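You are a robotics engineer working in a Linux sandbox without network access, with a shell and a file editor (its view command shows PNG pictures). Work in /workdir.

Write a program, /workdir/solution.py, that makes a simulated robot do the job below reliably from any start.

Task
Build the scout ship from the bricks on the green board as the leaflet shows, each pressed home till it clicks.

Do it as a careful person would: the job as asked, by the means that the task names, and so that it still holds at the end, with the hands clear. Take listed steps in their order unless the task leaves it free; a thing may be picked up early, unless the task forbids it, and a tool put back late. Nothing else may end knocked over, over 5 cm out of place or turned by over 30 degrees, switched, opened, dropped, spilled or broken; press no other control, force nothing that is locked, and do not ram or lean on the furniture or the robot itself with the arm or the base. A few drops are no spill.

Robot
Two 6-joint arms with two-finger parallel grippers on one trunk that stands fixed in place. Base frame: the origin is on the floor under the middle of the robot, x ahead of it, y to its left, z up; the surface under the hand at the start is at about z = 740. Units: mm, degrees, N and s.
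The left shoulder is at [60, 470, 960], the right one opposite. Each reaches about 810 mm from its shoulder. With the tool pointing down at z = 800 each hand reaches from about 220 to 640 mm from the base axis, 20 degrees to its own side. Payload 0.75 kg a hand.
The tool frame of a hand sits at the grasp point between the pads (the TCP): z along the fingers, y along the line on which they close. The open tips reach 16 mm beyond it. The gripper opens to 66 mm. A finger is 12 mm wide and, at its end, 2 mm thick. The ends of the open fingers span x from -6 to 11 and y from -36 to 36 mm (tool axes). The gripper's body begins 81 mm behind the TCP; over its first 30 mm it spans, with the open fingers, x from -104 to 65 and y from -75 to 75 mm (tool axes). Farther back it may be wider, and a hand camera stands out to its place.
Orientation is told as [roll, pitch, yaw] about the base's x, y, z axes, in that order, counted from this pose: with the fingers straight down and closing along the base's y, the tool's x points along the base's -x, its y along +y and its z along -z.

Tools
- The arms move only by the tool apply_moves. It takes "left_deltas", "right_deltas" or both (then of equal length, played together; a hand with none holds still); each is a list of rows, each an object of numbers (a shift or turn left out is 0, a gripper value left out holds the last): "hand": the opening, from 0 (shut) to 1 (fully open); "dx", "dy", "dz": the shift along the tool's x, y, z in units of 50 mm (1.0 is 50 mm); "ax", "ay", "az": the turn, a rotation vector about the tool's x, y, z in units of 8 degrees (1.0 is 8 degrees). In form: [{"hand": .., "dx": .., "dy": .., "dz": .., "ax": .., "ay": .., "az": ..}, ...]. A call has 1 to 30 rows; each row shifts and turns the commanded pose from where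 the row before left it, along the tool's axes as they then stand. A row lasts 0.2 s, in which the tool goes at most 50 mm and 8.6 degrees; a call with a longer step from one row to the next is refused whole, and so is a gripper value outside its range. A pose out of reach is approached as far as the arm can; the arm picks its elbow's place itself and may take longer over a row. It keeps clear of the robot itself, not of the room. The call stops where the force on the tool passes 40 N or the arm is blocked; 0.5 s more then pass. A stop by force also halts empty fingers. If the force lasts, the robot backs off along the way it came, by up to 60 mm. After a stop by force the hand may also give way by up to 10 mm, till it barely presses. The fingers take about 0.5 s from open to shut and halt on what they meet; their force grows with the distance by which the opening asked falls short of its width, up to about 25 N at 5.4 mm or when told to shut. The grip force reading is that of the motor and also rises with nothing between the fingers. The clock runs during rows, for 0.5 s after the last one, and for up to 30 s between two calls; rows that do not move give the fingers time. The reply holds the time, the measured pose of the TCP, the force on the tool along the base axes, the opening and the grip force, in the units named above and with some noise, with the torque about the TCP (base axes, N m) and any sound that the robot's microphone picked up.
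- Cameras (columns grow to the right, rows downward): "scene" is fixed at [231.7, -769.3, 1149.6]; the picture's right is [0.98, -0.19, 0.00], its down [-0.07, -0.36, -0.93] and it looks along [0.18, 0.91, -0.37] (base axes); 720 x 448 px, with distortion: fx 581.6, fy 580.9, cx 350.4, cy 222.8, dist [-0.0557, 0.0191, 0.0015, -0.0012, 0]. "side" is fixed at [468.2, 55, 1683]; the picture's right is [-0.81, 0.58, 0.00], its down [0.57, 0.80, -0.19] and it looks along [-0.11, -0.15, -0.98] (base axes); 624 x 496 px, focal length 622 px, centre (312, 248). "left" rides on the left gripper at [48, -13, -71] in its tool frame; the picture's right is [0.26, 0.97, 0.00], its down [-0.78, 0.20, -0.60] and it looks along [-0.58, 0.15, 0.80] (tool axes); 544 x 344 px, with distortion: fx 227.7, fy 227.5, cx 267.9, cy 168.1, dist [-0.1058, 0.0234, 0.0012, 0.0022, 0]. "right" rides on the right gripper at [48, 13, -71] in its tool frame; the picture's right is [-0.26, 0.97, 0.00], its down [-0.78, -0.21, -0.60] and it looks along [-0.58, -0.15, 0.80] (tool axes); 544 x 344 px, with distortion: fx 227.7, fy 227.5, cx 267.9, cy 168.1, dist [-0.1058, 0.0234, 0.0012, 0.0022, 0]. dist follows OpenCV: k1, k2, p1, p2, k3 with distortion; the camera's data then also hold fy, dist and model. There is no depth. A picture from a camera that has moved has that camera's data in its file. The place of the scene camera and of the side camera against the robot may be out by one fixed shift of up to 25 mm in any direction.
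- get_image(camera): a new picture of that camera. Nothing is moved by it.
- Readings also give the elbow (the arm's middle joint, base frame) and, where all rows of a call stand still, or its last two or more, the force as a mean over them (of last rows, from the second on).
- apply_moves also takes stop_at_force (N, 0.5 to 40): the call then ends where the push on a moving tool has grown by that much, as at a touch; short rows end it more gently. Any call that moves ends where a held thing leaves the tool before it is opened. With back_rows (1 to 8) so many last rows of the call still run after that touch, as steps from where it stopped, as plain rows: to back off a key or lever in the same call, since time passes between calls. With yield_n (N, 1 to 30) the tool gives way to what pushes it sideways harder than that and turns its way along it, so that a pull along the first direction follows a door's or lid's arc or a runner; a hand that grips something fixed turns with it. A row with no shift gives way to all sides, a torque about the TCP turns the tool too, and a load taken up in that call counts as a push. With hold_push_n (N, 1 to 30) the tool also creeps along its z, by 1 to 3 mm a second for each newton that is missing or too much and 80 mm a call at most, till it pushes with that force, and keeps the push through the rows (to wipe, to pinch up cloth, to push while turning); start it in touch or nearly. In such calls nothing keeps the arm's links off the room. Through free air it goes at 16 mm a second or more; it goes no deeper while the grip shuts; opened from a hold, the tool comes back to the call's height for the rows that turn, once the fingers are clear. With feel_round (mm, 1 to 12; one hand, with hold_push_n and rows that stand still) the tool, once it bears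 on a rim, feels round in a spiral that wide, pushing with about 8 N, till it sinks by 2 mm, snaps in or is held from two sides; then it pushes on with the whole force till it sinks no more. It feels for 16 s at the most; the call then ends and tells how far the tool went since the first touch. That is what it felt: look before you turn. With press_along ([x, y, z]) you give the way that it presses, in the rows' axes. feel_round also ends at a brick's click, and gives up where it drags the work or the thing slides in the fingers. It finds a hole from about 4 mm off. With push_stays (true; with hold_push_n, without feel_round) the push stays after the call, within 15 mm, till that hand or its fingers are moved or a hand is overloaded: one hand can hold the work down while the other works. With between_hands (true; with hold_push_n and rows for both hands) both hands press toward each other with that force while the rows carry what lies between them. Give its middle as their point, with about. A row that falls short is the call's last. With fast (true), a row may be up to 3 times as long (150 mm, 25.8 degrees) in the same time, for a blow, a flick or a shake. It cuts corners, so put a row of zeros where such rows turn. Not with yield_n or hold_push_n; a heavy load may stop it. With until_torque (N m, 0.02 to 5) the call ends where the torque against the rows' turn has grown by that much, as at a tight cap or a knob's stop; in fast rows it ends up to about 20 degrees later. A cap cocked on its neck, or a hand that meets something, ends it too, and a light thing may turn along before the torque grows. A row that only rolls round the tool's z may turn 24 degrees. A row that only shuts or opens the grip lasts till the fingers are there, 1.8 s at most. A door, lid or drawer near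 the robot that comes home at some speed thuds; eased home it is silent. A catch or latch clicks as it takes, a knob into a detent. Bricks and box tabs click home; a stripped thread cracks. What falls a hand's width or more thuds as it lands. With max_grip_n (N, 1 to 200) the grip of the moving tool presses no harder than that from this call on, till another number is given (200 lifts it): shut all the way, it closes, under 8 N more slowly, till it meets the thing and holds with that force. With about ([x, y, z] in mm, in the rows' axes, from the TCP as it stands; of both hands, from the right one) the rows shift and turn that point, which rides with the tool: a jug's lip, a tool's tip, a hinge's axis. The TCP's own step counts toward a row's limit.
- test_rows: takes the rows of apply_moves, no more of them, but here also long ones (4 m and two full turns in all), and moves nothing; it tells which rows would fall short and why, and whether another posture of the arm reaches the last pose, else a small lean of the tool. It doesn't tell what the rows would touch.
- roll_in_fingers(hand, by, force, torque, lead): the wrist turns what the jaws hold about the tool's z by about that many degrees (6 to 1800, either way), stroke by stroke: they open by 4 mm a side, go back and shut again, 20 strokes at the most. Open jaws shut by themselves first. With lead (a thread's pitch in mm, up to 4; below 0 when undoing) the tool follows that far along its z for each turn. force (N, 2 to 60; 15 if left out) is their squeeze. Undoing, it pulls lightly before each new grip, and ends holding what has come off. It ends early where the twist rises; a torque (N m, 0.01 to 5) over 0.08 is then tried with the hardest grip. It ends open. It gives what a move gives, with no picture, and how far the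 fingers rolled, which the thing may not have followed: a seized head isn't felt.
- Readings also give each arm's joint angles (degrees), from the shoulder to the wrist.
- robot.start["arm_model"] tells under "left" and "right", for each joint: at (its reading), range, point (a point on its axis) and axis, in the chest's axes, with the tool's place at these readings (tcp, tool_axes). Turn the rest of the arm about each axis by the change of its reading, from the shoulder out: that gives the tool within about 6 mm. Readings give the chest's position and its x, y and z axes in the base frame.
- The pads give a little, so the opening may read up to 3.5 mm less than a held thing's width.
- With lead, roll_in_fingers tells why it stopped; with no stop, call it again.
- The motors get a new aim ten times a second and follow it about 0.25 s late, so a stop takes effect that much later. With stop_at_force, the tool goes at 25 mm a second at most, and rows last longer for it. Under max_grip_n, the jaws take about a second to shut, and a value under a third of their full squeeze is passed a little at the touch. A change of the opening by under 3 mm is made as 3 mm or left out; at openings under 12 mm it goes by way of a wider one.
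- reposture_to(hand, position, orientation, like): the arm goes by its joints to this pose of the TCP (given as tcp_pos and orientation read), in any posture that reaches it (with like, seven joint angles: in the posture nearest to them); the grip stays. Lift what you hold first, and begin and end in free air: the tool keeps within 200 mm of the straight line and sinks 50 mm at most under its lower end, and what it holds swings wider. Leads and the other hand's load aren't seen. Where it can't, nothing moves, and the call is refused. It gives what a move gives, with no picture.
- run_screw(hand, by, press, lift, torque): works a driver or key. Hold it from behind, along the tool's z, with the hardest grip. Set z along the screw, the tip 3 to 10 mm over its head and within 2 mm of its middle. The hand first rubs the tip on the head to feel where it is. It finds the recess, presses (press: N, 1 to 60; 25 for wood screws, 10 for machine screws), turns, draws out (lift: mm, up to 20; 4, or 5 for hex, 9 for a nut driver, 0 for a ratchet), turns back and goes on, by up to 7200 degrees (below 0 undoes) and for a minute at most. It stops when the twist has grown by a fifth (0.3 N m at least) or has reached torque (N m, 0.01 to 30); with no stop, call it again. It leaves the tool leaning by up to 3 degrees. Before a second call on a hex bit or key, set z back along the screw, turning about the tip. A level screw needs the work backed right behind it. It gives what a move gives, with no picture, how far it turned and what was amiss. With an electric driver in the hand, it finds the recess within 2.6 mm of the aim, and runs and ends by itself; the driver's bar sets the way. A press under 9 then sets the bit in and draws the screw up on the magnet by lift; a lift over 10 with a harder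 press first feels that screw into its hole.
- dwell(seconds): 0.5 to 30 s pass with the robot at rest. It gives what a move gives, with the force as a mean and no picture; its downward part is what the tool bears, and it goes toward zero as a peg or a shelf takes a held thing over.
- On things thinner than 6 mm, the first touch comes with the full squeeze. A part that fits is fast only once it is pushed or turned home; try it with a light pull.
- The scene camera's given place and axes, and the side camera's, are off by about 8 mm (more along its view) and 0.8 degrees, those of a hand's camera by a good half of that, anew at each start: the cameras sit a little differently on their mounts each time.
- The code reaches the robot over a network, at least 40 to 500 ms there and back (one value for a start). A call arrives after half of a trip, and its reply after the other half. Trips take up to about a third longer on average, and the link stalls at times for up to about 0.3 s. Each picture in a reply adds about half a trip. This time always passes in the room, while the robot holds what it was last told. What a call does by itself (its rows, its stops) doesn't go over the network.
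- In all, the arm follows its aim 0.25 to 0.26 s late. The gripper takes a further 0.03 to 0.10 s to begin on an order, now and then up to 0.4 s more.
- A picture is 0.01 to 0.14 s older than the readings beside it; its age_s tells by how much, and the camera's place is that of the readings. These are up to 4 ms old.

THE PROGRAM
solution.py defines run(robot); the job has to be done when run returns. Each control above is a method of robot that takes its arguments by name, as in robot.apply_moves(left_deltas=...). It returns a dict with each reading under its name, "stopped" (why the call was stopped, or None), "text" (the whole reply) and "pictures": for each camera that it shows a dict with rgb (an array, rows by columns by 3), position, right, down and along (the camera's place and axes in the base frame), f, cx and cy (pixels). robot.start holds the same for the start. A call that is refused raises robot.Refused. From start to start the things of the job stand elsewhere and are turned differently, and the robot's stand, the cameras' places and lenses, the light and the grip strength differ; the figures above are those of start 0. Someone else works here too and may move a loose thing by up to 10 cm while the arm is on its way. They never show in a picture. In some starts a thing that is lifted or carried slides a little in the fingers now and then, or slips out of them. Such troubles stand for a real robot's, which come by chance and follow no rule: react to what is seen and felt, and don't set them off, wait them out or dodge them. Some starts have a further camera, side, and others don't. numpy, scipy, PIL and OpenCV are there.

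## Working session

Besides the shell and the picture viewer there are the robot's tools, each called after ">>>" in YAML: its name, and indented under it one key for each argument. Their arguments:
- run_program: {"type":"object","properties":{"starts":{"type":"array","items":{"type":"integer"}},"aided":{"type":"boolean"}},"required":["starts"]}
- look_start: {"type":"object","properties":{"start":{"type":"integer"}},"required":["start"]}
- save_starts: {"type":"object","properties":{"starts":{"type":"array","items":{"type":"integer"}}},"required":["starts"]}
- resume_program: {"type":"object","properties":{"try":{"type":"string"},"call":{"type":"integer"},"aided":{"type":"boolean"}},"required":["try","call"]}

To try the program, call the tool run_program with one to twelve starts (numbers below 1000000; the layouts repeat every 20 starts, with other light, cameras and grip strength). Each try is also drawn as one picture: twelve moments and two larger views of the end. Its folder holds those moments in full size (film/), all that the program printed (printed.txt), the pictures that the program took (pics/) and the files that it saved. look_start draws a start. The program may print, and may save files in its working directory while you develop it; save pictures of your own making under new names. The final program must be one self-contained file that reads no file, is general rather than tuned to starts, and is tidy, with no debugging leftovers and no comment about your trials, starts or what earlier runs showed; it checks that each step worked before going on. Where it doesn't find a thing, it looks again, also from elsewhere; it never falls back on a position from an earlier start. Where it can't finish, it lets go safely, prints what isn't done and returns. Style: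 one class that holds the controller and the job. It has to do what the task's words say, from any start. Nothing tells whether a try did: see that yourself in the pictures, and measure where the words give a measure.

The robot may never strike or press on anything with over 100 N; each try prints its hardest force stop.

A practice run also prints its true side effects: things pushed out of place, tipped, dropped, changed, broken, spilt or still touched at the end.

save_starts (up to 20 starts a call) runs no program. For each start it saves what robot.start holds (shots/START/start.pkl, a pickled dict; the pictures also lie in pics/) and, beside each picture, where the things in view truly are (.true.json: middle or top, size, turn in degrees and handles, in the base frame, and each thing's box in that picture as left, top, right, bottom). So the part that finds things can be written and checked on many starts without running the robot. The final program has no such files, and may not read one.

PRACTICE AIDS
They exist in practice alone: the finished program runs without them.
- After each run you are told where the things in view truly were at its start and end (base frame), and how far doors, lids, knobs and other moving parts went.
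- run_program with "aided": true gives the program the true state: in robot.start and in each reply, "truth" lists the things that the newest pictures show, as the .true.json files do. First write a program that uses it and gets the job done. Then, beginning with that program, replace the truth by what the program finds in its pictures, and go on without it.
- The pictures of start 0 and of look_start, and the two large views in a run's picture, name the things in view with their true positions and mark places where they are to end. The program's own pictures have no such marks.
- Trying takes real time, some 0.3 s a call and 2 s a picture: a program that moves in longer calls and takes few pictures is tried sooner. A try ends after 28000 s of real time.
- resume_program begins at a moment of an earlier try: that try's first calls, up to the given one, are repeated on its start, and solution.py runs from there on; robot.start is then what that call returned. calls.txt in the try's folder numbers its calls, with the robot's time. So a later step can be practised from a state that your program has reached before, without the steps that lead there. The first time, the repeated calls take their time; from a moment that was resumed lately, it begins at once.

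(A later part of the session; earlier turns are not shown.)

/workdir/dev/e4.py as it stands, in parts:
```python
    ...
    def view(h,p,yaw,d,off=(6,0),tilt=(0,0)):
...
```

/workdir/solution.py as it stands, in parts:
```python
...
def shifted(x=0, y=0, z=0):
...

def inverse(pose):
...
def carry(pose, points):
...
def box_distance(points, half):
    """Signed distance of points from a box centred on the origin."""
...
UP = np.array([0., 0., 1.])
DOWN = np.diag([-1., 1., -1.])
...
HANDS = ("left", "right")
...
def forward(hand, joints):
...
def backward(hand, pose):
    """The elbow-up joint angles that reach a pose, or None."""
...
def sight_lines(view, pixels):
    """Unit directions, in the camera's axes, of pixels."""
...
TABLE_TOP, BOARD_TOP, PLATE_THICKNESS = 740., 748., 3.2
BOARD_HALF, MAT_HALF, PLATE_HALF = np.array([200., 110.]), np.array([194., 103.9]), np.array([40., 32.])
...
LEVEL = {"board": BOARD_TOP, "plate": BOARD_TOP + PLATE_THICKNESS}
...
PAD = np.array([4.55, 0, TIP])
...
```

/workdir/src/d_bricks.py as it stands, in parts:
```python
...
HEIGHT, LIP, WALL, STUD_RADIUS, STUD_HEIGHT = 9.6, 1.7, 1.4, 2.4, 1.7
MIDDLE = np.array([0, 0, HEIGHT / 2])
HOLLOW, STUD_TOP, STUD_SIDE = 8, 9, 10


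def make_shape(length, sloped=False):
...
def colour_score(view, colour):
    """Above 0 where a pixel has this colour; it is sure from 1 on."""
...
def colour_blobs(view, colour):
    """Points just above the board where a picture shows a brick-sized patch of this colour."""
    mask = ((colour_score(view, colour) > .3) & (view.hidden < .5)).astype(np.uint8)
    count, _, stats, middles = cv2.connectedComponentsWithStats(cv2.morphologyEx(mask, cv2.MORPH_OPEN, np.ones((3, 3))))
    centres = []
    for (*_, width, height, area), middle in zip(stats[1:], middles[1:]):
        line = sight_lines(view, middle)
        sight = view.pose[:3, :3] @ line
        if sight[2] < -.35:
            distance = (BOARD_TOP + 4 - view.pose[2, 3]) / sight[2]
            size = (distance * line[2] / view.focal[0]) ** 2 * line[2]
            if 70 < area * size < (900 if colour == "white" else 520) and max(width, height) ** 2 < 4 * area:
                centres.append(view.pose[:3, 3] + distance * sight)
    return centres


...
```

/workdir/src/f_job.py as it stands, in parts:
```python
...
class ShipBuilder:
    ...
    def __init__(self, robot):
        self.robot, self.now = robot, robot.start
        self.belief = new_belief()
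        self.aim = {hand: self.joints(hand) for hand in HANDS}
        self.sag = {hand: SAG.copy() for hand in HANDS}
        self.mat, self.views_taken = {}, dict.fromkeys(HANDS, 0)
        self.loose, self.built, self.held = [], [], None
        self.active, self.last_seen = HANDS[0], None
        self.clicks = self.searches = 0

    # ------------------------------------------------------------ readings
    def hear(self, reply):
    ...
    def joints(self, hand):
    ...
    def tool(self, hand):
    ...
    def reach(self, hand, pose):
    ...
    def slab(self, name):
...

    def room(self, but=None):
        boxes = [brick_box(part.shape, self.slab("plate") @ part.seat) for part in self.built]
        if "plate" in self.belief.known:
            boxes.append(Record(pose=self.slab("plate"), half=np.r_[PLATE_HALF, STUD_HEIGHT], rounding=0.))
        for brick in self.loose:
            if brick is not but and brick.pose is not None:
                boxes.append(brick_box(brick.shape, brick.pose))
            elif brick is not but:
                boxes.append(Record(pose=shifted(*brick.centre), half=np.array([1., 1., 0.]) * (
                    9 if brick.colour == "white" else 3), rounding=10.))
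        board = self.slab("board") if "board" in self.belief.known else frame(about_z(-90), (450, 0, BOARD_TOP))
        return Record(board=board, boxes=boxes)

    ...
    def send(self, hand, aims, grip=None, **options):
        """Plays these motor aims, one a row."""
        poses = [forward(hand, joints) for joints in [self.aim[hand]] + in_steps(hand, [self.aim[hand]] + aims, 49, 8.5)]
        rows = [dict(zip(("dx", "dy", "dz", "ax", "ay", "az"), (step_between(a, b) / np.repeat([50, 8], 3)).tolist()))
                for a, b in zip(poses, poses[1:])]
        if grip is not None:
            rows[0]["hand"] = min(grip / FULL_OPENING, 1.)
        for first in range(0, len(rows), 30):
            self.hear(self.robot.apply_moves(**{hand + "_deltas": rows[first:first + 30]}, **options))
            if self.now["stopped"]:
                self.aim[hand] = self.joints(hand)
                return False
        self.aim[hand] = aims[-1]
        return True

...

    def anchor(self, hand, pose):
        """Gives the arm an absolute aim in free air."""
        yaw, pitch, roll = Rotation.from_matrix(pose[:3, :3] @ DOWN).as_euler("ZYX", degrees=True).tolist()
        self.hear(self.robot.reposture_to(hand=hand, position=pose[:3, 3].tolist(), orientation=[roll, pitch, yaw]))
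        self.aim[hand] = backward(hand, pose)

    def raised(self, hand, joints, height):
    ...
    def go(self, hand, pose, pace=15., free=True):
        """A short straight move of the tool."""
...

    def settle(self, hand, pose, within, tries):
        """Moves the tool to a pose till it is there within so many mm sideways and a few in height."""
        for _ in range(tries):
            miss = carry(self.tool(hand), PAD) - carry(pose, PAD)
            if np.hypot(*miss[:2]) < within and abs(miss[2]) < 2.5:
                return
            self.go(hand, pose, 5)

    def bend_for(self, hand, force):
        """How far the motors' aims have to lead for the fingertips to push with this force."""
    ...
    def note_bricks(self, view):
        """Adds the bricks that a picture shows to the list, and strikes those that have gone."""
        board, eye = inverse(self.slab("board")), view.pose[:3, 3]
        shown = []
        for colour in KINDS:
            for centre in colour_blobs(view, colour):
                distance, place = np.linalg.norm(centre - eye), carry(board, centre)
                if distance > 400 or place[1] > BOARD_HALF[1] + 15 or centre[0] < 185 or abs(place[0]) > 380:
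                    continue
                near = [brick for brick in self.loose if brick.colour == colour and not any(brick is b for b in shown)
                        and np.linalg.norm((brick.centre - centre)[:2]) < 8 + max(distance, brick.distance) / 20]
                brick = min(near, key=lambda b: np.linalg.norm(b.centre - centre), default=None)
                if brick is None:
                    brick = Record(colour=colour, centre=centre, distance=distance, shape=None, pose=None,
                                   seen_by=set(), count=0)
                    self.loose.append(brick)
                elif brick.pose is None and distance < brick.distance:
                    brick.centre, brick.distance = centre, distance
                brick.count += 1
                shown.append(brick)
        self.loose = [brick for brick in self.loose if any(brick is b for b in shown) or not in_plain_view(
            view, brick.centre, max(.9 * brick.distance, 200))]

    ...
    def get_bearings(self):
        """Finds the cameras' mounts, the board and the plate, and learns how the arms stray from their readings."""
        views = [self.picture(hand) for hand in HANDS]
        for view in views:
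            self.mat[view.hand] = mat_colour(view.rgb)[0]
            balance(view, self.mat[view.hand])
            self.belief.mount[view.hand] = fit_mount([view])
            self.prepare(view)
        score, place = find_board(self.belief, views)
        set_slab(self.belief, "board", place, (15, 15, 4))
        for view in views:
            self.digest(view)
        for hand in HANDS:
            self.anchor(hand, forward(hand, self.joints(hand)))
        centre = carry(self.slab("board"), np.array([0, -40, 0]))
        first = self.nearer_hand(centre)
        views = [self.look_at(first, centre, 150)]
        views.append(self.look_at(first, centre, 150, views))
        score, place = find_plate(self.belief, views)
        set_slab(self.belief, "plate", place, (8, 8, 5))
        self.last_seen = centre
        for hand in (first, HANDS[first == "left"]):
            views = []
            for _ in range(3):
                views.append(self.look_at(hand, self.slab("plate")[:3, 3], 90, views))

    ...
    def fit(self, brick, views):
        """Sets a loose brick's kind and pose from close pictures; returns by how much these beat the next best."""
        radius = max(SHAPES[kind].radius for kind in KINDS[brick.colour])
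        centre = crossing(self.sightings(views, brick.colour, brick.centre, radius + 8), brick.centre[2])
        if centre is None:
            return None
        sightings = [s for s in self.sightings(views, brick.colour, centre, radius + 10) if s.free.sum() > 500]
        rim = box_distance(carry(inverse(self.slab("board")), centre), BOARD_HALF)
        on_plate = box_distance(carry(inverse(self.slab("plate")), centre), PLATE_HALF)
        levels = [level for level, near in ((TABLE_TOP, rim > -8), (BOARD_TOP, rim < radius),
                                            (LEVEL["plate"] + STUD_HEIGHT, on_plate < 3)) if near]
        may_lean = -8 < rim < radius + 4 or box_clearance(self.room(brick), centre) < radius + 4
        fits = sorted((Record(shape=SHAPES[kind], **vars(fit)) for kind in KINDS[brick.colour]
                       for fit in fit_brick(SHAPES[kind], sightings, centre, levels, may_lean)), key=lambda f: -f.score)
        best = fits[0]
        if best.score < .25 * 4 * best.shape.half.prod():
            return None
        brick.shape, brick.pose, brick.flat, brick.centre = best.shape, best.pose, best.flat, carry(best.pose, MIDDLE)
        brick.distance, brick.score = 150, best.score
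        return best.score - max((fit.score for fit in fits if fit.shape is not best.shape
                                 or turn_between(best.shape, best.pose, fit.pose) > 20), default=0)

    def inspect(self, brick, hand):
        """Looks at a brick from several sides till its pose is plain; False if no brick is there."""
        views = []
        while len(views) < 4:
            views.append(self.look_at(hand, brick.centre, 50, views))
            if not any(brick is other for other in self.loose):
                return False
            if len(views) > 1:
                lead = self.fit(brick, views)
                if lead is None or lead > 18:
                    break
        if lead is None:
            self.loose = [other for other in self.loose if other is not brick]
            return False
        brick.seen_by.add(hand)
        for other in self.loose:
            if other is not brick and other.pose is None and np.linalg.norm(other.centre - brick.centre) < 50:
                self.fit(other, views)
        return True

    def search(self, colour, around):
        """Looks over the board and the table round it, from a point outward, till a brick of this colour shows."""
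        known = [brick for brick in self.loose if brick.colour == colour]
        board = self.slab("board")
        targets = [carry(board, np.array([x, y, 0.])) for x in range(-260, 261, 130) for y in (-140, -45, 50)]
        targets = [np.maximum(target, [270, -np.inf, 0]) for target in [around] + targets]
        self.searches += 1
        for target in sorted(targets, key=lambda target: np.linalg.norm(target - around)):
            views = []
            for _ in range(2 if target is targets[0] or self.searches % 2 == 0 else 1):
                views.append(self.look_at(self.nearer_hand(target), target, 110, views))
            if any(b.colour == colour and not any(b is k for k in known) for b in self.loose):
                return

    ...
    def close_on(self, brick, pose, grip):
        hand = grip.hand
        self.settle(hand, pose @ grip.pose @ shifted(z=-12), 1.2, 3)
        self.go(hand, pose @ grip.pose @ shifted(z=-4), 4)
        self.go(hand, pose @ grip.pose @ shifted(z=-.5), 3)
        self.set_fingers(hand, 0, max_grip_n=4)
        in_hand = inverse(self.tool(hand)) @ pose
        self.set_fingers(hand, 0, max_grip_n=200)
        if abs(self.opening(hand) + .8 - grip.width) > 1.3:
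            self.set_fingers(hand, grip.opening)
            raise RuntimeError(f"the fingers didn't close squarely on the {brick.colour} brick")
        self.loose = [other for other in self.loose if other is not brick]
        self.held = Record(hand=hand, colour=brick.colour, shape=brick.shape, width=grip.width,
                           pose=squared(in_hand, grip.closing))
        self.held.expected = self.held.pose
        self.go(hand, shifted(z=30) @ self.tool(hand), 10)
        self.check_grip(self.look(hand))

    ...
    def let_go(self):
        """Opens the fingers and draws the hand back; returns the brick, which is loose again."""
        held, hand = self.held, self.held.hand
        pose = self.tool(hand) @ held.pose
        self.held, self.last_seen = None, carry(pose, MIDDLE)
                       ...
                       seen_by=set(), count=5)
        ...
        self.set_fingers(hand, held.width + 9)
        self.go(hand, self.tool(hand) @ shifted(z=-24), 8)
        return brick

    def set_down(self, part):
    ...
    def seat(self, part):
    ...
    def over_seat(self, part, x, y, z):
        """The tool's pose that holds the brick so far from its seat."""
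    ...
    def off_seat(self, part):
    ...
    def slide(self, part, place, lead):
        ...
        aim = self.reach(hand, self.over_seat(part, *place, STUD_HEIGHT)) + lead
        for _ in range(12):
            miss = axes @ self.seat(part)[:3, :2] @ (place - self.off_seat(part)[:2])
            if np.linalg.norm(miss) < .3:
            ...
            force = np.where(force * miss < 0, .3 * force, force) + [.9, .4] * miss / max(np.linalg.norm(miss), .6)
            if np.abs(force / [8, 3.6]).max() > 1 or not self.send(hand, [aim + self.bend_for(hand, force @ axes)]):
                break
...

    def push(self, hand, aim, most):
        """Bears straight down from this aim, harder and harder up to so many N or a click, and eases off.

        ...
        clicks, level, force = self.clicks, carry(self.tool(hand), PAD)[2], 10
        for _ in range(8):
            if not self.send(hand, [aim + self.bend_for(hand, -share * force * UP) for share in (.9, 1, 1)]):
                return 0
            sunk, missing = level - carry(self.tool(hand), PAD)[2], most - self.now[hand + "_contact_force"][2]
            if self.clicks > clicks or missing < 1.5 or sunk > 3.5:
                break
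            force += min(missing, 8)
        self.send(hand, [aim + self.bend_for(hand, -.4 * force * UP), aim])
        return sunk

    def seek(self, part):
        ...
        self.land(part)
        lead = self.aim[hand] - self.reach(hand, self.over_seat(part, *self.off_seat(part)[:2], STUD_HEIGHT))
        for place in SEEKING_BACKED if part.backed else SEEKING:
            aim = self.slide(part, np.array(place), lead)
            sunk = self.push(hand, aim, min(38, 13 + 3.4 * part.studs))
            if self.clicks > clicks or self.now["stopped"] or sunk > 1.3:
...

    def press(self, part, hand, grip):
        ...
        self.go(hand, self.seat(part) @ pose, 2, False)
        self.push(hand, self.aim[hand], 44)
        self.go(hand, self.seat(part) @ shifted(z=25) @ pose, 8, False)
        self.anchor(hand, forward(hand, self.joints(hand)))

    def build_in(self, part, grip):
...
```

View /workdir/start0/pics/000_side.png

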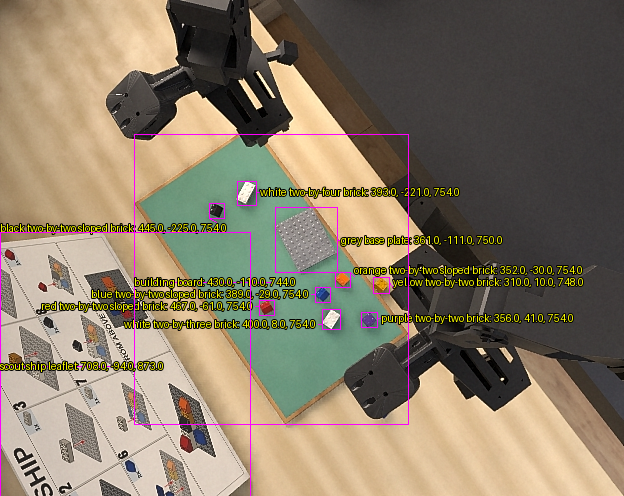

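```bash
cd /workdir && mkdir -p bak && cp -r src bak/src_024 && python3 - <<'E'
import re
def sub(path, old, new):
    s=open(path).read(); assert s.count(old)==1,(path,old[:60],s.count(old)); open(path,'w').write(s.replace(old,new))
D='src/d_bricks.py'; F='src/f_job.py'
sub(D,'''    """Points just above the board where a picture shows a brick-sized patch of this colour."""
    mask = ((colour_score(view, colour) > .3) & (view.hidden < .5)).astype(np.uint8)
    count, _, stats, middles = cv2.connectedComponentsWithStats(cv2.morphologyEx(mask, cv2.MORPH_OPEN, np.ones((3, 3))))
    centres = []
    for (*_, width, height, area), middle in zip(stats[1:], middles[1:]):
        line = sight_lines(view, middle)
        sight = view.pose[:3, :3] @ line
        if sight[2] < -.35:
            distance = (BOARD_TOP + 4 - view.pose[2, 3]) / sight[2]
            size = (distance * line[2] / view.focal[0]) ** 2 * line[2]
            if 70 < area * size < (900 if colour == "white" else 520) and max(width, height) ** 2 < 4 * area:
                centres.append(view.pose[:3, 3] + distance * sight)
    return centres
''','''    """Points just above the board where a picture shows a crisp, brick-sized patch of this colour."""
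    mask, square = ((colour_score(view, colour) > .3) & (view.hidden < .5)).astype(np.uint8), np.ones((3, 3))
    count, labels, stats, middles = cv2.connectedComponentsWithStats(cv2.morphologyEx(mask, cv2.MORPH_OPEN, square))
    centres = []
    for number in range(1, count):
        *_, width, height, area = stats[number]
        line = sight_lines(view, middles[number])
        sight = view.pose[:3, :3] @ line
        distance = (BOARD_TOP + 4 - view.pose[2, 3]) / min(sight[2], -.35)
        size = area * (distance * line[2] / view.focal[0]) ** 2 * line[2]
        if sight[2] < -.35 and 70 < size < (900 if colour == "white" else 520) and max(width, height) ** 2 < 4 * area:
            border = cv2.morphologyEx((labels == number).astype(np.uint8), cv2.MORPH_GRADIENT, square) > view.hidden
            if colour not in COLOURLESS or np.median(view.ridges[:, border].max(0)) > .55:
                centres.append(view.pose[:3, 3] + distance * sight)
    return centres
''')
sub(D,'''HOLLOW, STUD_TOP, STUD_SIDE = 8, 9, 10
''','''HOLLOW, STUD_TOP, STUD_SIDE = 8, 9, 10
COLOURLESS = ("white", "black")
''')
sub(F,'''                if distance > 400 or place[1] > BOARD_HALF[1] + 15 or centre[0] < 185 or abs(place[0]) > 380:
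                    continue
''','''                if distance > 400 or place[1] > BOARD_HALF[1] + 15 or centre[0] < 185 or abs(place[0]) > 380:
                    continue
                if colour in COLOURLESS and colour != self.missing and self.on_plate(centre):
                    continue
''')
sub(F,'''        self.active, self.last_seen = HANDS[0], None
''','''        self.active, self.last_seen, self.missing = HANDS[0], None, None
''')
sub(F,'''    def room(self, but=None):''','''    def on_plate(self, point):
        return box_distance(carry(inverse(self.slab("plate")), point), PLATE_HALF) < 3

    def room(self, but=None):''')
sub(F,'''        on_plate = box_distance(carry(inverse(self.slab("plate")), centre), PLATE_HALF)
''','')
sub(F,'''(LEVEL["plate"] + STUD_HEIGHT, on_plate < 3)) if near]''','''(LEVEL["plate"] + STUD_HEIGHT, self.on_plate(centre))) if near]''')
sub(F,'''        self.searches += 1
''','''        self.searches, self.missing = self.searches + 1, colour
''')
sub(F,'''        self.loose = [other for other in self.loose if other is not brick]
        self.built.append(part)
''','''        self.loose = [other for other in self.loose if other is not brick]
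        self.built.append(part)
        self.missing = None
''')
# anchor
sub(F,'''    def anchor(self, hand, pose):
        """Gives the arm an absolute aim in free air."""
        yaw, pitch, roll = Rotation.from_matrix(pose[:3, :3] @ DOWN).as_euler("ZYX", degrees=True).tolist()
        self.hear(self.robot.reposture_to(hand=hand, position=pose[:3, 3].tolist(), orientation=[roll, pitch, yaw]))
        self.aim[hand] = backward(hand, pose)
''','''    def anchor(self, hand):
        """Gives the arm, in free air, an absolute aim that keeps it where it is."""
        aim = self.joints(hand) - self.sag[hand]
        pose = forward(hand, aim)
        yaw, pitch, roll = Rotation.from_matrix(pose[:3, :3] @ DOWN).as_euler("ZYX", degrees=True).tolist()
        self.hear(self.robot.reposture_to(hand=hand, position=pose[:3, 3].tolist(), orientation=[roll, pitch, yaw],
                                          like=self.now[hand + "_joint angles"]))
        self.aim[hand], self.adrift = aim, False
''')
sub(F,'''            self.anchor(hand, forward(hand, self.joints(hand)))
        centre''','''            self.anchor(hand)
        centre''')
sub(F,'''        self.go(hand, self.seat(part) @ shifted(z=25) @ pose, 8, False)
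        self.anchor(hand, forward(hand, self.joints(hand)))
''','''        self.back_off(hand)
''')
sub(F,'''        self.anchor(hand, forward(hand, self.joints(hand)))

    def build(self)''','''        self.anchor(hand)

    def build(self)''')
sub(F,'''                self.aim[hand] = self.joints(hand)
                return False''','''                self.aim[hand], self.adrift = self.joints(hand), True
                return False''')
sub(F,'''        self.clicks = self.searches = 0
''','''        self.clicks, self.searches, self.adrift = 0, 0, False
''')
sub(F,'''        self.go(hand, self.tool(hand) @ shifted(z=-24), 8)
        return brick
''','''        self.back_off(hand)
        return brick
''')
sub(F,'''    def settle(self, hand''','''    def back_off(self, hand):
        self.go(hand, self.tool(hand) @ shifted(z=-24), 8, not self.adrift)
        if self.adrift:
            self.anchor(hand)

    def settle(self, hand''')
# grasp depth
sub(F,'''        self.go(hand, pose @ grip.pose @ shifted(z=-4), 4)
        self.go(hand, pose @ grip.pose @ shifted(z=-.5), 3)
''','''        short = .8
        for _ in range(3):
            self.go(hand, pose @ grip.pose @ shifted(z=-short - 3.5), 4)
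            self.go(hand, pose @ grip.pose @ shifted(z=-short), 3)
            miss = carry(inverse(pose @ grip.pose) @ self.tool(hand), PAD) - PAD
            if abs(miss[2]) < 1.7 and np.hypot(*miss[:2]) < 2.5:
                break
            short += .5 * np.clip(miss[2], -2, 2)
''')
# landing
sub(F,'''        lead = self.aim[hand] - self.reach(hand, self.over_seat(part, *self.off_seat(part)[:2], STUD_HEIGHT))
''','''        lead = (self.aim[hand] - self.reach(hand, self.over_seat(part, *self.off_seat(part)[:2], STUD_HEIGHT))
                + self.bend_for(hand, max(self.now[hand + "_contact_force"][2] - 6, 0) * UP))
''')
sub(F,'np.abs(force / [8, 3.6]).max()','np.abs(force / [9, 5]).max()')
sub(F,'for _ in range(12):\n            miss = axes','for _ in range(15):\n            miss = axes')
sub(F,'''            if self.clicks > clicks or missing < 1.5 or sunk > 3.5:
                break
            force += min(missing, 8)
''','''            if self.clicks > clicks or missing < 1.5 or sunk > 3.5:
                break
            force += min(missing, 8 if most - missing < 22 else 4 if most - missing < 35 else 20)
''')
sub(F,'for _ in range(8):\n            if not self.send','for _ in range(10):\n            if not self.send')
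sub(F,'min(38, 13 + 3.4 * part.studs)','{4: 23, 6: 32, 8: 39}[part.studs]')
sub(F,'self.push(hand, self.aim[hand], 44)','self.push(hand, self.aim[hand], 55)')
E
cat > dev/mk.sh <<'E'
cd /workdir && cat src/*.py dev/log.py "$@" > solution.py && python3 -m py_compile solution.py && echo built
E
cat > dev/lg.sh <<'E'
grep -v "^  view\|^      t=\|^      seen\|SNAP\|^  held" /workdir/runs/$1/o.txt | cut -c1-${2:-130}
E
chmod +x dev/*.sh; dev/mk.sh
```

```text
built
```

>>> run_program:
  starts: [0,18,5,7]

```text
start 0: the program ran to its end; ended at 751 s after 682 calls; force stops 0; side effects: none; picture: runs/025_start0/film.png
truly, at the start (base frame, mm): grey base plate middle [361.0, -111.0, 750.0], turned 82.0 degrees; white two-by-four brick middle [393.0, -221.0, 754.0], turned 28.0 degrees; yellow two-by-two brick middle [310.0, 10.0, 748.0], turned 104.0 degrees; orange two-by-two sloped brick middle [352.0, -30.0, 754.0], turned -169.0 degrees; blue two-by-two sloped brick middle [415.0, 157.0, 746.0], turned 103.0 degrees; blue two-by-two sloped brick middle [389.0, -29.0, 754.0], turned 103.0 degrees; white two-by-three brick middle [400.0, 8.0, 754.0], turned -159.0 degrees; black two-by-two sloped brick middle [445.0, -225.0, 754.0], turned 122.0 degrees; red two-by-two sloped brick middle [467.0, -61.0, 754.0], turned 83.0 degrees; purple two-by-two brick middle [356.0, 41.0, 754.0], turned -86.0 degrees; building board middle [430.0, -110.0, 744.0], turned -90.0 degrees; scout ship leaflet middle [708.0, -94.0, 873.0], turned -92.0 degrees
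truly, at the end (base frame, mm): grey base plate middle [360.0, -114.0, 750.0], turned 83.0 degrees; white two-by-four brick middle [358.0, -130.0, 757.0], turned 83.0 degrees; yellow two-by-two brick middle [361.0, -106.0, 757.0], turned 173.0 degrees; orange two-by-two sloped brick middle [363.0, -90.0, 757.0], turned 83.0 degrees; blue two-by-two sloped brick middle [342.0, -128.0, 757.0], turned 173.0 degrees; blue two-by-two sloped brick middle [374.0, -132.0, 757.0], turned -7.0 degrees; white two-by-three brick middle [358.0, -134.0, 766.0], turned 83.0 degrees; black two-by-two sloped brick middle [360.0, -114.0, 766.0], turned 83.0 degrees; red two-by-two sloped brick middle [357.0, -138.0, 776.0], turned 83.0 degrees; building board middle [431.0, -109.0, 744.0], turned -90.0 degrees; purple two-by-two brick middle [357.0, 42.0, 754.0], turned -86.0 degrees
8 of 8 bricks are built in

start 18: the program ran to its end; ended at 685 s after 428 calls; force stops 1, the hardest at 42 N; side effects: none; picture: runs/025_start18/film.png
truly, at the start (base frame, mm): grey base plate middle [341.0, -37.0, 750.0], turned -14.0 degrees; white two-by-four brick middle [358.0, -217.0, 754.0], turned -91.0 degrees; yellow two-by-two brick middle [302.0, 144.0, 746.0], turned 110.0 degrees; orange two-by-two sloped brick middle [442.0, -155.0, 754.0], turned -28.0 degrees; blue two-by-two sloped brick middle [427.0, 139.0, 746.0], turned 12.0 degrees; blue two-by-two sloped brick middle [330.0, -127.0, 754.0], turned 52.0 degrees; white two-by-three brick middle [302.0, -182.0, 754.0], turned -25.0 degrees; black two-by-two sloped brick middle [409.0, -5.0, 754.0], turned 95.0 degrees; red two-by-two sloped brick middle [394.0, -189.0, 754.0], turned 24.0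 degrees; building board middle [380.0, -110.0, 744.0], turned -90.0 degrees; scout ship leaflet middle [657.0, -133.0, 873.0], turned -103.0 degrees; purple two-by-two brick middle [306.0, 40.0, 754.0], turned -86.0 degrees
truly, at the end (base frame, mm): grey base plate middle [330.0, -34.0, 750.0], turned -12.0 degrees; white two-by-four brick middle [346.0, -38.0, 757.0], turned -12.0 degrees; yellow two-by-two brick middle [323.0, -33.0, 757.0], turned -12.0 degrees; orange two-by-two sloped brick middle [307.0, -29.0, 757.0], turned 168.0 degrees; blue two-by-two sloped brick middle [349.0, -22.0, 757.0], turned 78.0 degrees; blue two-by-two sloped brick middle [343.0, -53.0, 757.0], turned -102.0 degrees; white two-by-three brick middle [350.0, -39.0, 766.0], turned 168.0 degrees; black two-by-two sloped brick middle [330.0, -34.0, 766.0], turned 168.0 degrees; red two-by-two sloped brick middle [354.0, -39.0, 776.0], turned 168.0 degrees; building board middle [380.0, -109.0, 744.0], turned -90.0 degrees
8 of 8 bricks are built in

start 5: the program ran to its end; ended at 539 s after 443 calls; force stops 2, the hardest at 44 N; side effects: none; picture: runs/025_start5/film.png
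truly, at the start (base frame, mm): grey base plate middle [381.0, 40.0, 750.0], turned -89.0 degrees; white two-by-four brick middle [445.0, -78.0, 754.0], turned 59.0 degrees; yellow two-by-two brick middle [280.0, 163.0, 746.0], turned -129.0 degrees; orange two-by-two sloped brick middle [490.0, 46.0, 754.0], turned -144.0 degrees; blue two-by-two sloped brick middle [449.0, 231.0, 754.0], turned -35.0 degrees; blue two-by-two sloped brick middle [408.0, 122.0, 754.0], turned 105.0 degrees; white two-by-three brick middle [308.0, 75.0, 749.0], turned 127.0 degrees; black two-by-two sloped brick middle [459.0, 145.0, 754.0], turned 95.0 degrees; red two-by-two sloped brick middle [446.0, 16.0, 754.0], turned -49.0 degrees; purple two-by-two brick middle [356.0, 190.0, 754.0], turned -86.0 degrees; building board middle [430.0, 40.0, 744.0], turned -90.0 degrees; scout ship leaflet middle [686.0, 138.0, 873.0], turned -81.0 degrees
truly, at the end (base frame, mm): grey base plate middle [380.0, 36.0, 750.0], turned -88.0 degrees; white two-by-four brick middle [380.0, 20.0, 757.0], turned 92.0 degrees; yellow two-by-two brick middle [379.0, 44.0, 757.0], turned 2.0 degrees; orange two-by-two sloped brick middle [379.0, 60.0, 757.0], turned 92.0 degrees; blue two-by-two sloped brick middle [396.0, 21.0, 757.0], turned 2.0 degrees; blue two-by-two sloped brick middle [364.0, 20.0, 757.0], turned -178.0 degrees; white two-by-three brick middle [380.0, 16.0, 766.0], turned -88.0 degrees; black two-by-two sloped brick middle [380.0, 36.0, 766.0], turned 92.0 degrees; red two-by-two sloped brick middle [380.0, 12.0, 776.0], turned 92.0 degrees; purple two-by-two brick middle [356.0, 190.0, 754.0], turned -86.0 degrees
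8 of 8 bricks are built in

start 7: the program ran to its end; ended at 948 s after 614 calls; force stops 1, the hardest at 40 N; side effects: scout is still touched; picture: runs/025_start7/film.png
truly, at the start (base frame, mm): grey base plate middle [331.0, -110.0, 750.0], turned -89.0 degrees; white two-by-four brick middle [384.0, -221.0, 754.0], turned 171.0 degrees; yellow two-by-two brick middle [366.0, 133.0, 746.0], turned 92.0 degrees; orange two-by-two sloped brick middle [397.0, -123.0, 754.0], turned -13.0 degrees; blue two-by-two sloped brick middle [428.0, 165.0, 746.0], turned -166.0 degrees; blue two-by-two sloped brick middle [372.0, -38.0, 754.0], turned -158.0 degrees; white two-by-three brick middle [269.0, -3.0, 752.0], turned 66.0 degrees; black two-by-two sloped brick middle [267.0, -65.0, 751.0], turned -127.0 degrees; red two-by-two sloped brick middle [440.0, -173.0, 754.0], turned 22.0 degrees; purple two-by-two brick middle [306.0, 40.0, 754.0], turned -86.0 degrees; building board middle [380.0, -110.0, 744.0], turned -90.0 degrees; scout ship leaflet middle [636.0, -217.0, 873.0], turned -82.0 degrees
truly, at the end (base frame, mm): grey base plate middle [432.0, -87.0, 750.0], turned 92.0 degrees; white two-by-four brick middle [431.0, -71.0, 757.0], turned 92.0 degrees; yellow two-by-two brick middle [432.0, -95.0, 757.0], turned 2.0 degrees; orange two-by-two sloped brick middle [432.0, -111.0, 757.0], turned -88.0 degrees; blue two-by-two sloped brick middle [294.0, -399.0, 995.0], turned 2.0 degrees; blue two-by-two sloped brick middle [447.0, -71.0, 757.0], turned 2.0 degrees; white two-by-three brick middle [268.0, -2.0, 751.0], turned 65.0 degrees; black two-by-two sloped brick middle [267.0, -64.0, 750.0], turned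 -128.0 degrees; red two-by-two sloped brick middle [440.0, -172.0, 754.0], turned 22.0 degrees; building board middle [380.0, -109.0, 744.0], turned -90.0 degrees; scout ship leaflet middle [636.0, -217.0, 873.0], turned -82.0 degrees; purple two-by-two brick middle [306.0, 41.0, 754.0], turned -86.0 degrees
blue brick: the plate isn't where it was
blue brick: the plate isn't where it was
the blue brick could not be built in
4 of 8 bricks are built in
```

View /workdir/runs/025_start0/film.png

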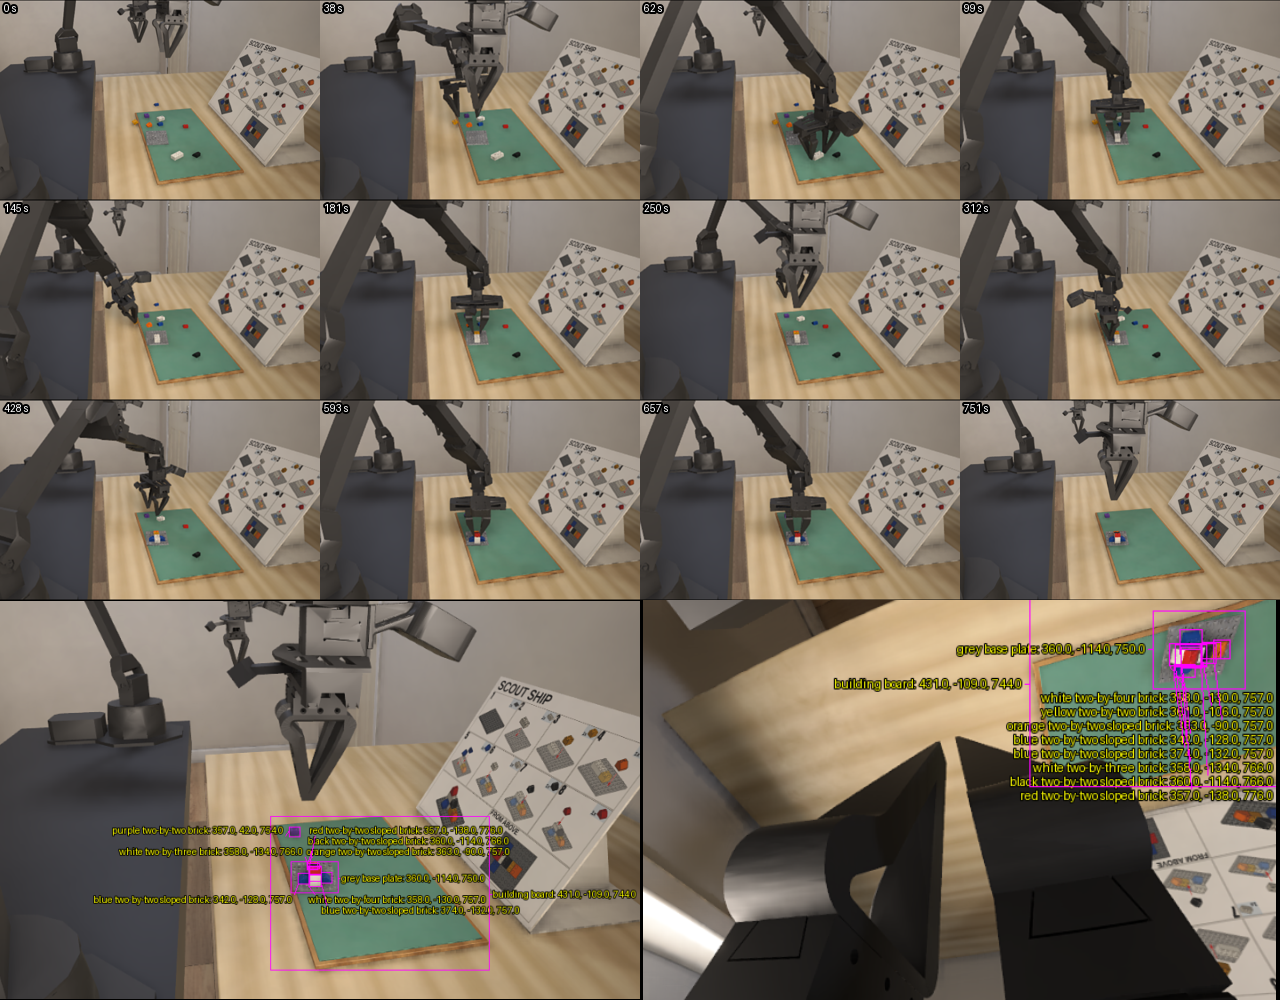

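```bash
cd /workdir && dev/lg.sh 025_start7 | grep -v "^  fit\|^  grip" | awk '/===== blue/{c++} c>=1' | head -90
```

```text
===== blue [-16.  16.   0.] t=239
TAKE t=245 blue right cost 0 open 30 tooltilt 0 q [  54.   49.   69.    1.   63. -146.] want [ -5.35   0.   -20.1    0.     0.    
HOVER t=258
LAND t=265
  landed [ 2.07 -0.01  1.7 ] inhand [ 0.38 -0.45] [-3.1, -3.0, 7.3]
  slid t=278 [-0.6  0. ] [-0.83  0.09  1.62] [-1.6, 1.2, 1.7]
    t=280 ['heard: click']
  pushed t=281 1.61 [-1.4   0.56  0.01  0.01 -0.27 -0.3 ] clicks 4
LET_GO t=281
===== blue [-16. -16.   0.] t=284
TAKE t=297 blue left cost 17 open 30 tooltilt 0 q [-41.  41.  88.   2.  51. 122.] want [ -3.05   0.   -18.7    0.    -0.04   0.  ]
SET_DOWN t=313
LET_GO t=320
TAKE t=336 blue right cost 0 open 30 tooltilt 0 q [  58.   51.   66.    1.   64. -100.] want [ -5.35   0.   -20.1    0.     0.    
HOVER t=352
LAND t=362
  landed [3.27 0.64 1.7 ] inhand [0.18 0.11] [-1.5, -3.0, 7.2]
  slid t=377 [-0.6  0. ] [-0.57  0.53  1.69] [1.3, 4.9, 9.6]
  pushed t=384 0.39 [-0.27  0.95  1.3   0.19 -0.45  0.13] clicks 4
  slid t=390 [-0.8  0.7] [-0.71  0.57  1.48] [0.0, 0.2, 4.6]
  pushed t=396 0.2 [-0.47  0.92  1.29  0.12 -0.33 -0.  ] clicks 4
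  slid t=405 [-1.  -0.7] [-1.05 -0.82  1.14] [1.0, 2.9, 4.8]
  pushed t=409 0.29 [-0.79 -0.58  0.84  0.03 -0.32  0.03] clicks 4
  slid t=421 [-1.8  0. ] [-1.77  0.05  1.09] [5.1, 0.2, 6.6]
  pushed t=425 0.19 [-1.54  0.48  0.9   0.03 -0.33  0.04] clicks 4
  slid t=440 [-1.   1.3] [-3.75  4.96  1.  ] [-4.6, 1.8, 5.4]
  pushed t=446 0.2 [-3.63  5.25  0.8   0.32 -0.27  0.6 ] clicks 4
  slid t=456 [-1.  -1.3] [-0.4  -0.66  0.89] [5.3, 6.0, 8.7]
  pushed t=460 0.09 [-0.34 -0.42  0.89  0.31 -0.48 -0.2 ] clicks 4
  slid t=464 [0.6 0. ] [0.64 0.29 0.83] [-2.5, -1.1, 1.4]
  pushed t=468 0.2 [ 0.83  0.45  0.73  0.19 -0.29  0.15] clicks 4
  slid t=484 [-0.6  0. ] [-1.24  0.62  0.67] [-2.7, -1.2, 5.3]
  pushed t=489 -0.31 [-0.99  0.97  0.98  0.29 -0.31 -0.17] clicks 4
LET_GO t=489
PRINT blue brick: the plate isn't where it was
RECOVER t=497
TAKE t=530 blue right cost 20 open 30 tooltilt 12 q [ 53.  36.  96. -12.  56. -41.] want [ -1.9    0.   -18.08   0.   -16.88   0. 
SET_DOWN t=550
LET_GO t=557
TAKE t=570 blue right cost 17 open 22 tooltilt 12 q [ 49.  45.  77. -13.  62. -63.] want [ -2.74   0.   -18.58   0.    -4.29   0. 
SET_DOWN t=600
LET_GO t=612
TAKE t=622 blue right cost 18 open 30 tooltilt 12 q [ 41.  31. 106. -15.  48. -66.] want [ -2.03   0.   -19.68   0.   -14.75   0. 
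SET_DOWN t=644
LET_GO t=650
TAKE t=673 blue right cost 22 open 30 tooltilt 12 q [ 41.  31. 104. -16.  45.  95.] want [ -6.59   0.   -21.47  11.82   0.   179.6
SET_DOWN t=706
LET_GO t=713
TAKE t=721 blue right cost 25 open 30 tooltilt 12 q [ 46.  31. 105. -15.  50. 118.] want [ -6.94   0.   -21.26  20.     0.   178.8
SET_DOWN t=742
LET_GO t=749
TAKE t=757 blue right cost 19 open 30 tooltilt 12 q [ 49.  45.  77. -12.  63. 118.] want [ -6.89   0.   -21.3   18.7    0.   179.0
SET_DOWN t=778
LET_GO t=785
TAKE t=793 blue right cost 23 open 30 tooltilt 12 q [ 53.  50.  68. -12.  65. -80.] want [ -2.13   0.   -19.75   0.   -13.16   0. 
SET_DOWN t=816
LET_GO t=827
TAKE t=840 blue right cost 20 open 30 tooltilt 24 q [ 54.  43.  85. -30.  55. -86.] want [ -1.14   0.   -17.37   0.   -30.22   0. 
SET_DOWN t=866
LET_GO t=873
TAKE t=882 blue right cost 11 open 30 tooltilt 12 q [  51.   43.   82.   -9.   47. -123.] want [ -3.19   0.   -18.75   0.     1.94
SET_DOWN t=904
LET_GO t=910
TAKE t=918 blue right cost 0 open 30 tooltilt 0 q [  45.   31.  106.    1.   45. -134.] want [ -5.35   0.   -20.1    0.     0.    
HOVER t=935
PRINT blue brick: the plate isn't where it was
RECOVER t=941
PRINT the blue brick could not be built in
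PRINT 4 of 8 bricks are built in
```

```bash
cd /workdir && ls -l --time-style=full-iso runs/025_start*/o.txt runs/025_start*/v000.pkl | awk '{print $7,$9}' | cut -c1-8,19-; awk '/===== blue \[-16. -16/{c++} c>=1' runs/025_start7/o.txt | grep "view\|LET_GO\|HOVER\|PRINT" | sed -n 8,34p | cut -c1-150
```

```text
08:07:32 runs/025_start0/o.txt
07:45:58 runs/025_start0/v000.pkl
08:04:47 runs/025_start18/o.txt
07:45:57 runs/025_start18/v000.pkl
08:01:10 runs/025_start5/o.txt
07:45:58 runs/025_start5/v000.pkl
08:12:59 runs/025_start7/o.txt
07:45:57 runs/025_start7/v000.pkl
  view 49 t=336 r {'b': (104, 109), 'p': (63, 65)} [ 382.93 -110.24  -89.83  336.29 -109.16   93.53] 7
  view 50 t=344 r {'b': (34, 36), 'p': (53, 53)} [ 382.91 -110.23  -89.83  336.34 -109.2    93.51] 7
  view 51 t=352 r {'b': (25, 41), 'p': (58, 58)} [ 382.91 -110.24  -89.82  336.43 -109.27   93.52] 6
HOVER t=352
  view 52 t=358 r {'b': (24, 24), 'p': (74, 74)} [ 382.93 -110.23  -89.82  336.14 -109.4    93.64] 6
  view 53 t=360 r {'b': (18, 18), 'p': (69, 69)} [ 382.99 -110.2   -89.82  336.2  -109.17   93.53] 6
  view 54 t=384 r {'b': (14, 14), 'p': (69, 71)} [ 383.01 -110.24  -89.82  335.75 -109.61   93.46] 6
  view 55 t=396 r {'b': (14, 14), 'p': (69, 71)} [ 383.04 -110.25  -89.81  335.18 -110.14   93.53] 6
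  view 56 t=409 r {'b': (16, 16), 'p': (69, 71)} [ 383.08 -110.26  -89.81  334.2  -110.84   93.53] 6
  view 57 t=425 r {'b': (15, 15), 'p': (69, 71)} [ 383.12 -110.26  -89.81  332.43 -110.55   93.56] 6
  view 58 t=446 r {'b': (14, 14), 'p': (69, 71)} [ 383.16 -110.25  -89.8   328.07 -105.91   94.36] 6
  view 59 t=460 r {'b': (15, 15), 'p': (69, 71)} [ 383.19 -110.25  -89.8   327.61 -106.4    94.21] 6
  view 60 t=468 r {'b': (14, 14), 'p': (68, 70)} [ 383.22 -110.25  -89.8   328.16 -105.99   94.44] 6
  view 61 t=489 r {'b': (13, 13), 'p': (68, 70)} [ 383.25 -110.25  -89.8   327.   -105.05   94.15] 6
LET_GO t=489
  view 62 t=497 r {'b': (23, 24)} [ 383.15 -110.19  -89.82  332.57  -98.19   94.24] 9
PRINT blue brick: the plate isn't where it was
  view 63 t=501 r {'b': (56, 85)} [ 382.91 -110.13  -89.85  332.57  -98.33   94.26] 13
  view 64 t=506 r {'b': (41, 41)} [ 382.95 -110.12  -89.85  332.6   -98.33   94.26] 13
  view 65 t=508 r {'b': (44, 46)} [ 382.89 -110.12  -89.85  332.57  -98.32   94.26] 13
  view 66 t=513 r {'b': (28, 28)} [ 382.89 -110.07  -89.85  332.57  -98.33   94.26] 17
  view 67 t=518 r {'b': (52, 52)} [ 382.95 -110.08  -89.84  332.6   -98.34   94.27] 19
  view 68 t=521 r {'b': (59, 65)} [ 383.01 -110.07  -89.85  332.62  -98.34   94.27] 20
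  view 69 t=525 r {'b': (41, 42)} [ 383.   -110.06  -89.86  332.62  -98.33   94.26] 20
  view 70 t=526 r {'b': (45, 46)} [ 382.97 -109.96  -89.87  332.61  -98.32   94.26] 16
  view 71 t=530 r {'b': (104, 108)} [ 383.05 -109.96  -89.86  332.65  -98.33   94.27] 16
  view 72 t=540 r {'b': (41, 44)} [ 383.04 -109.94  -89.86  332.65  -98.33   94.27] 17
```

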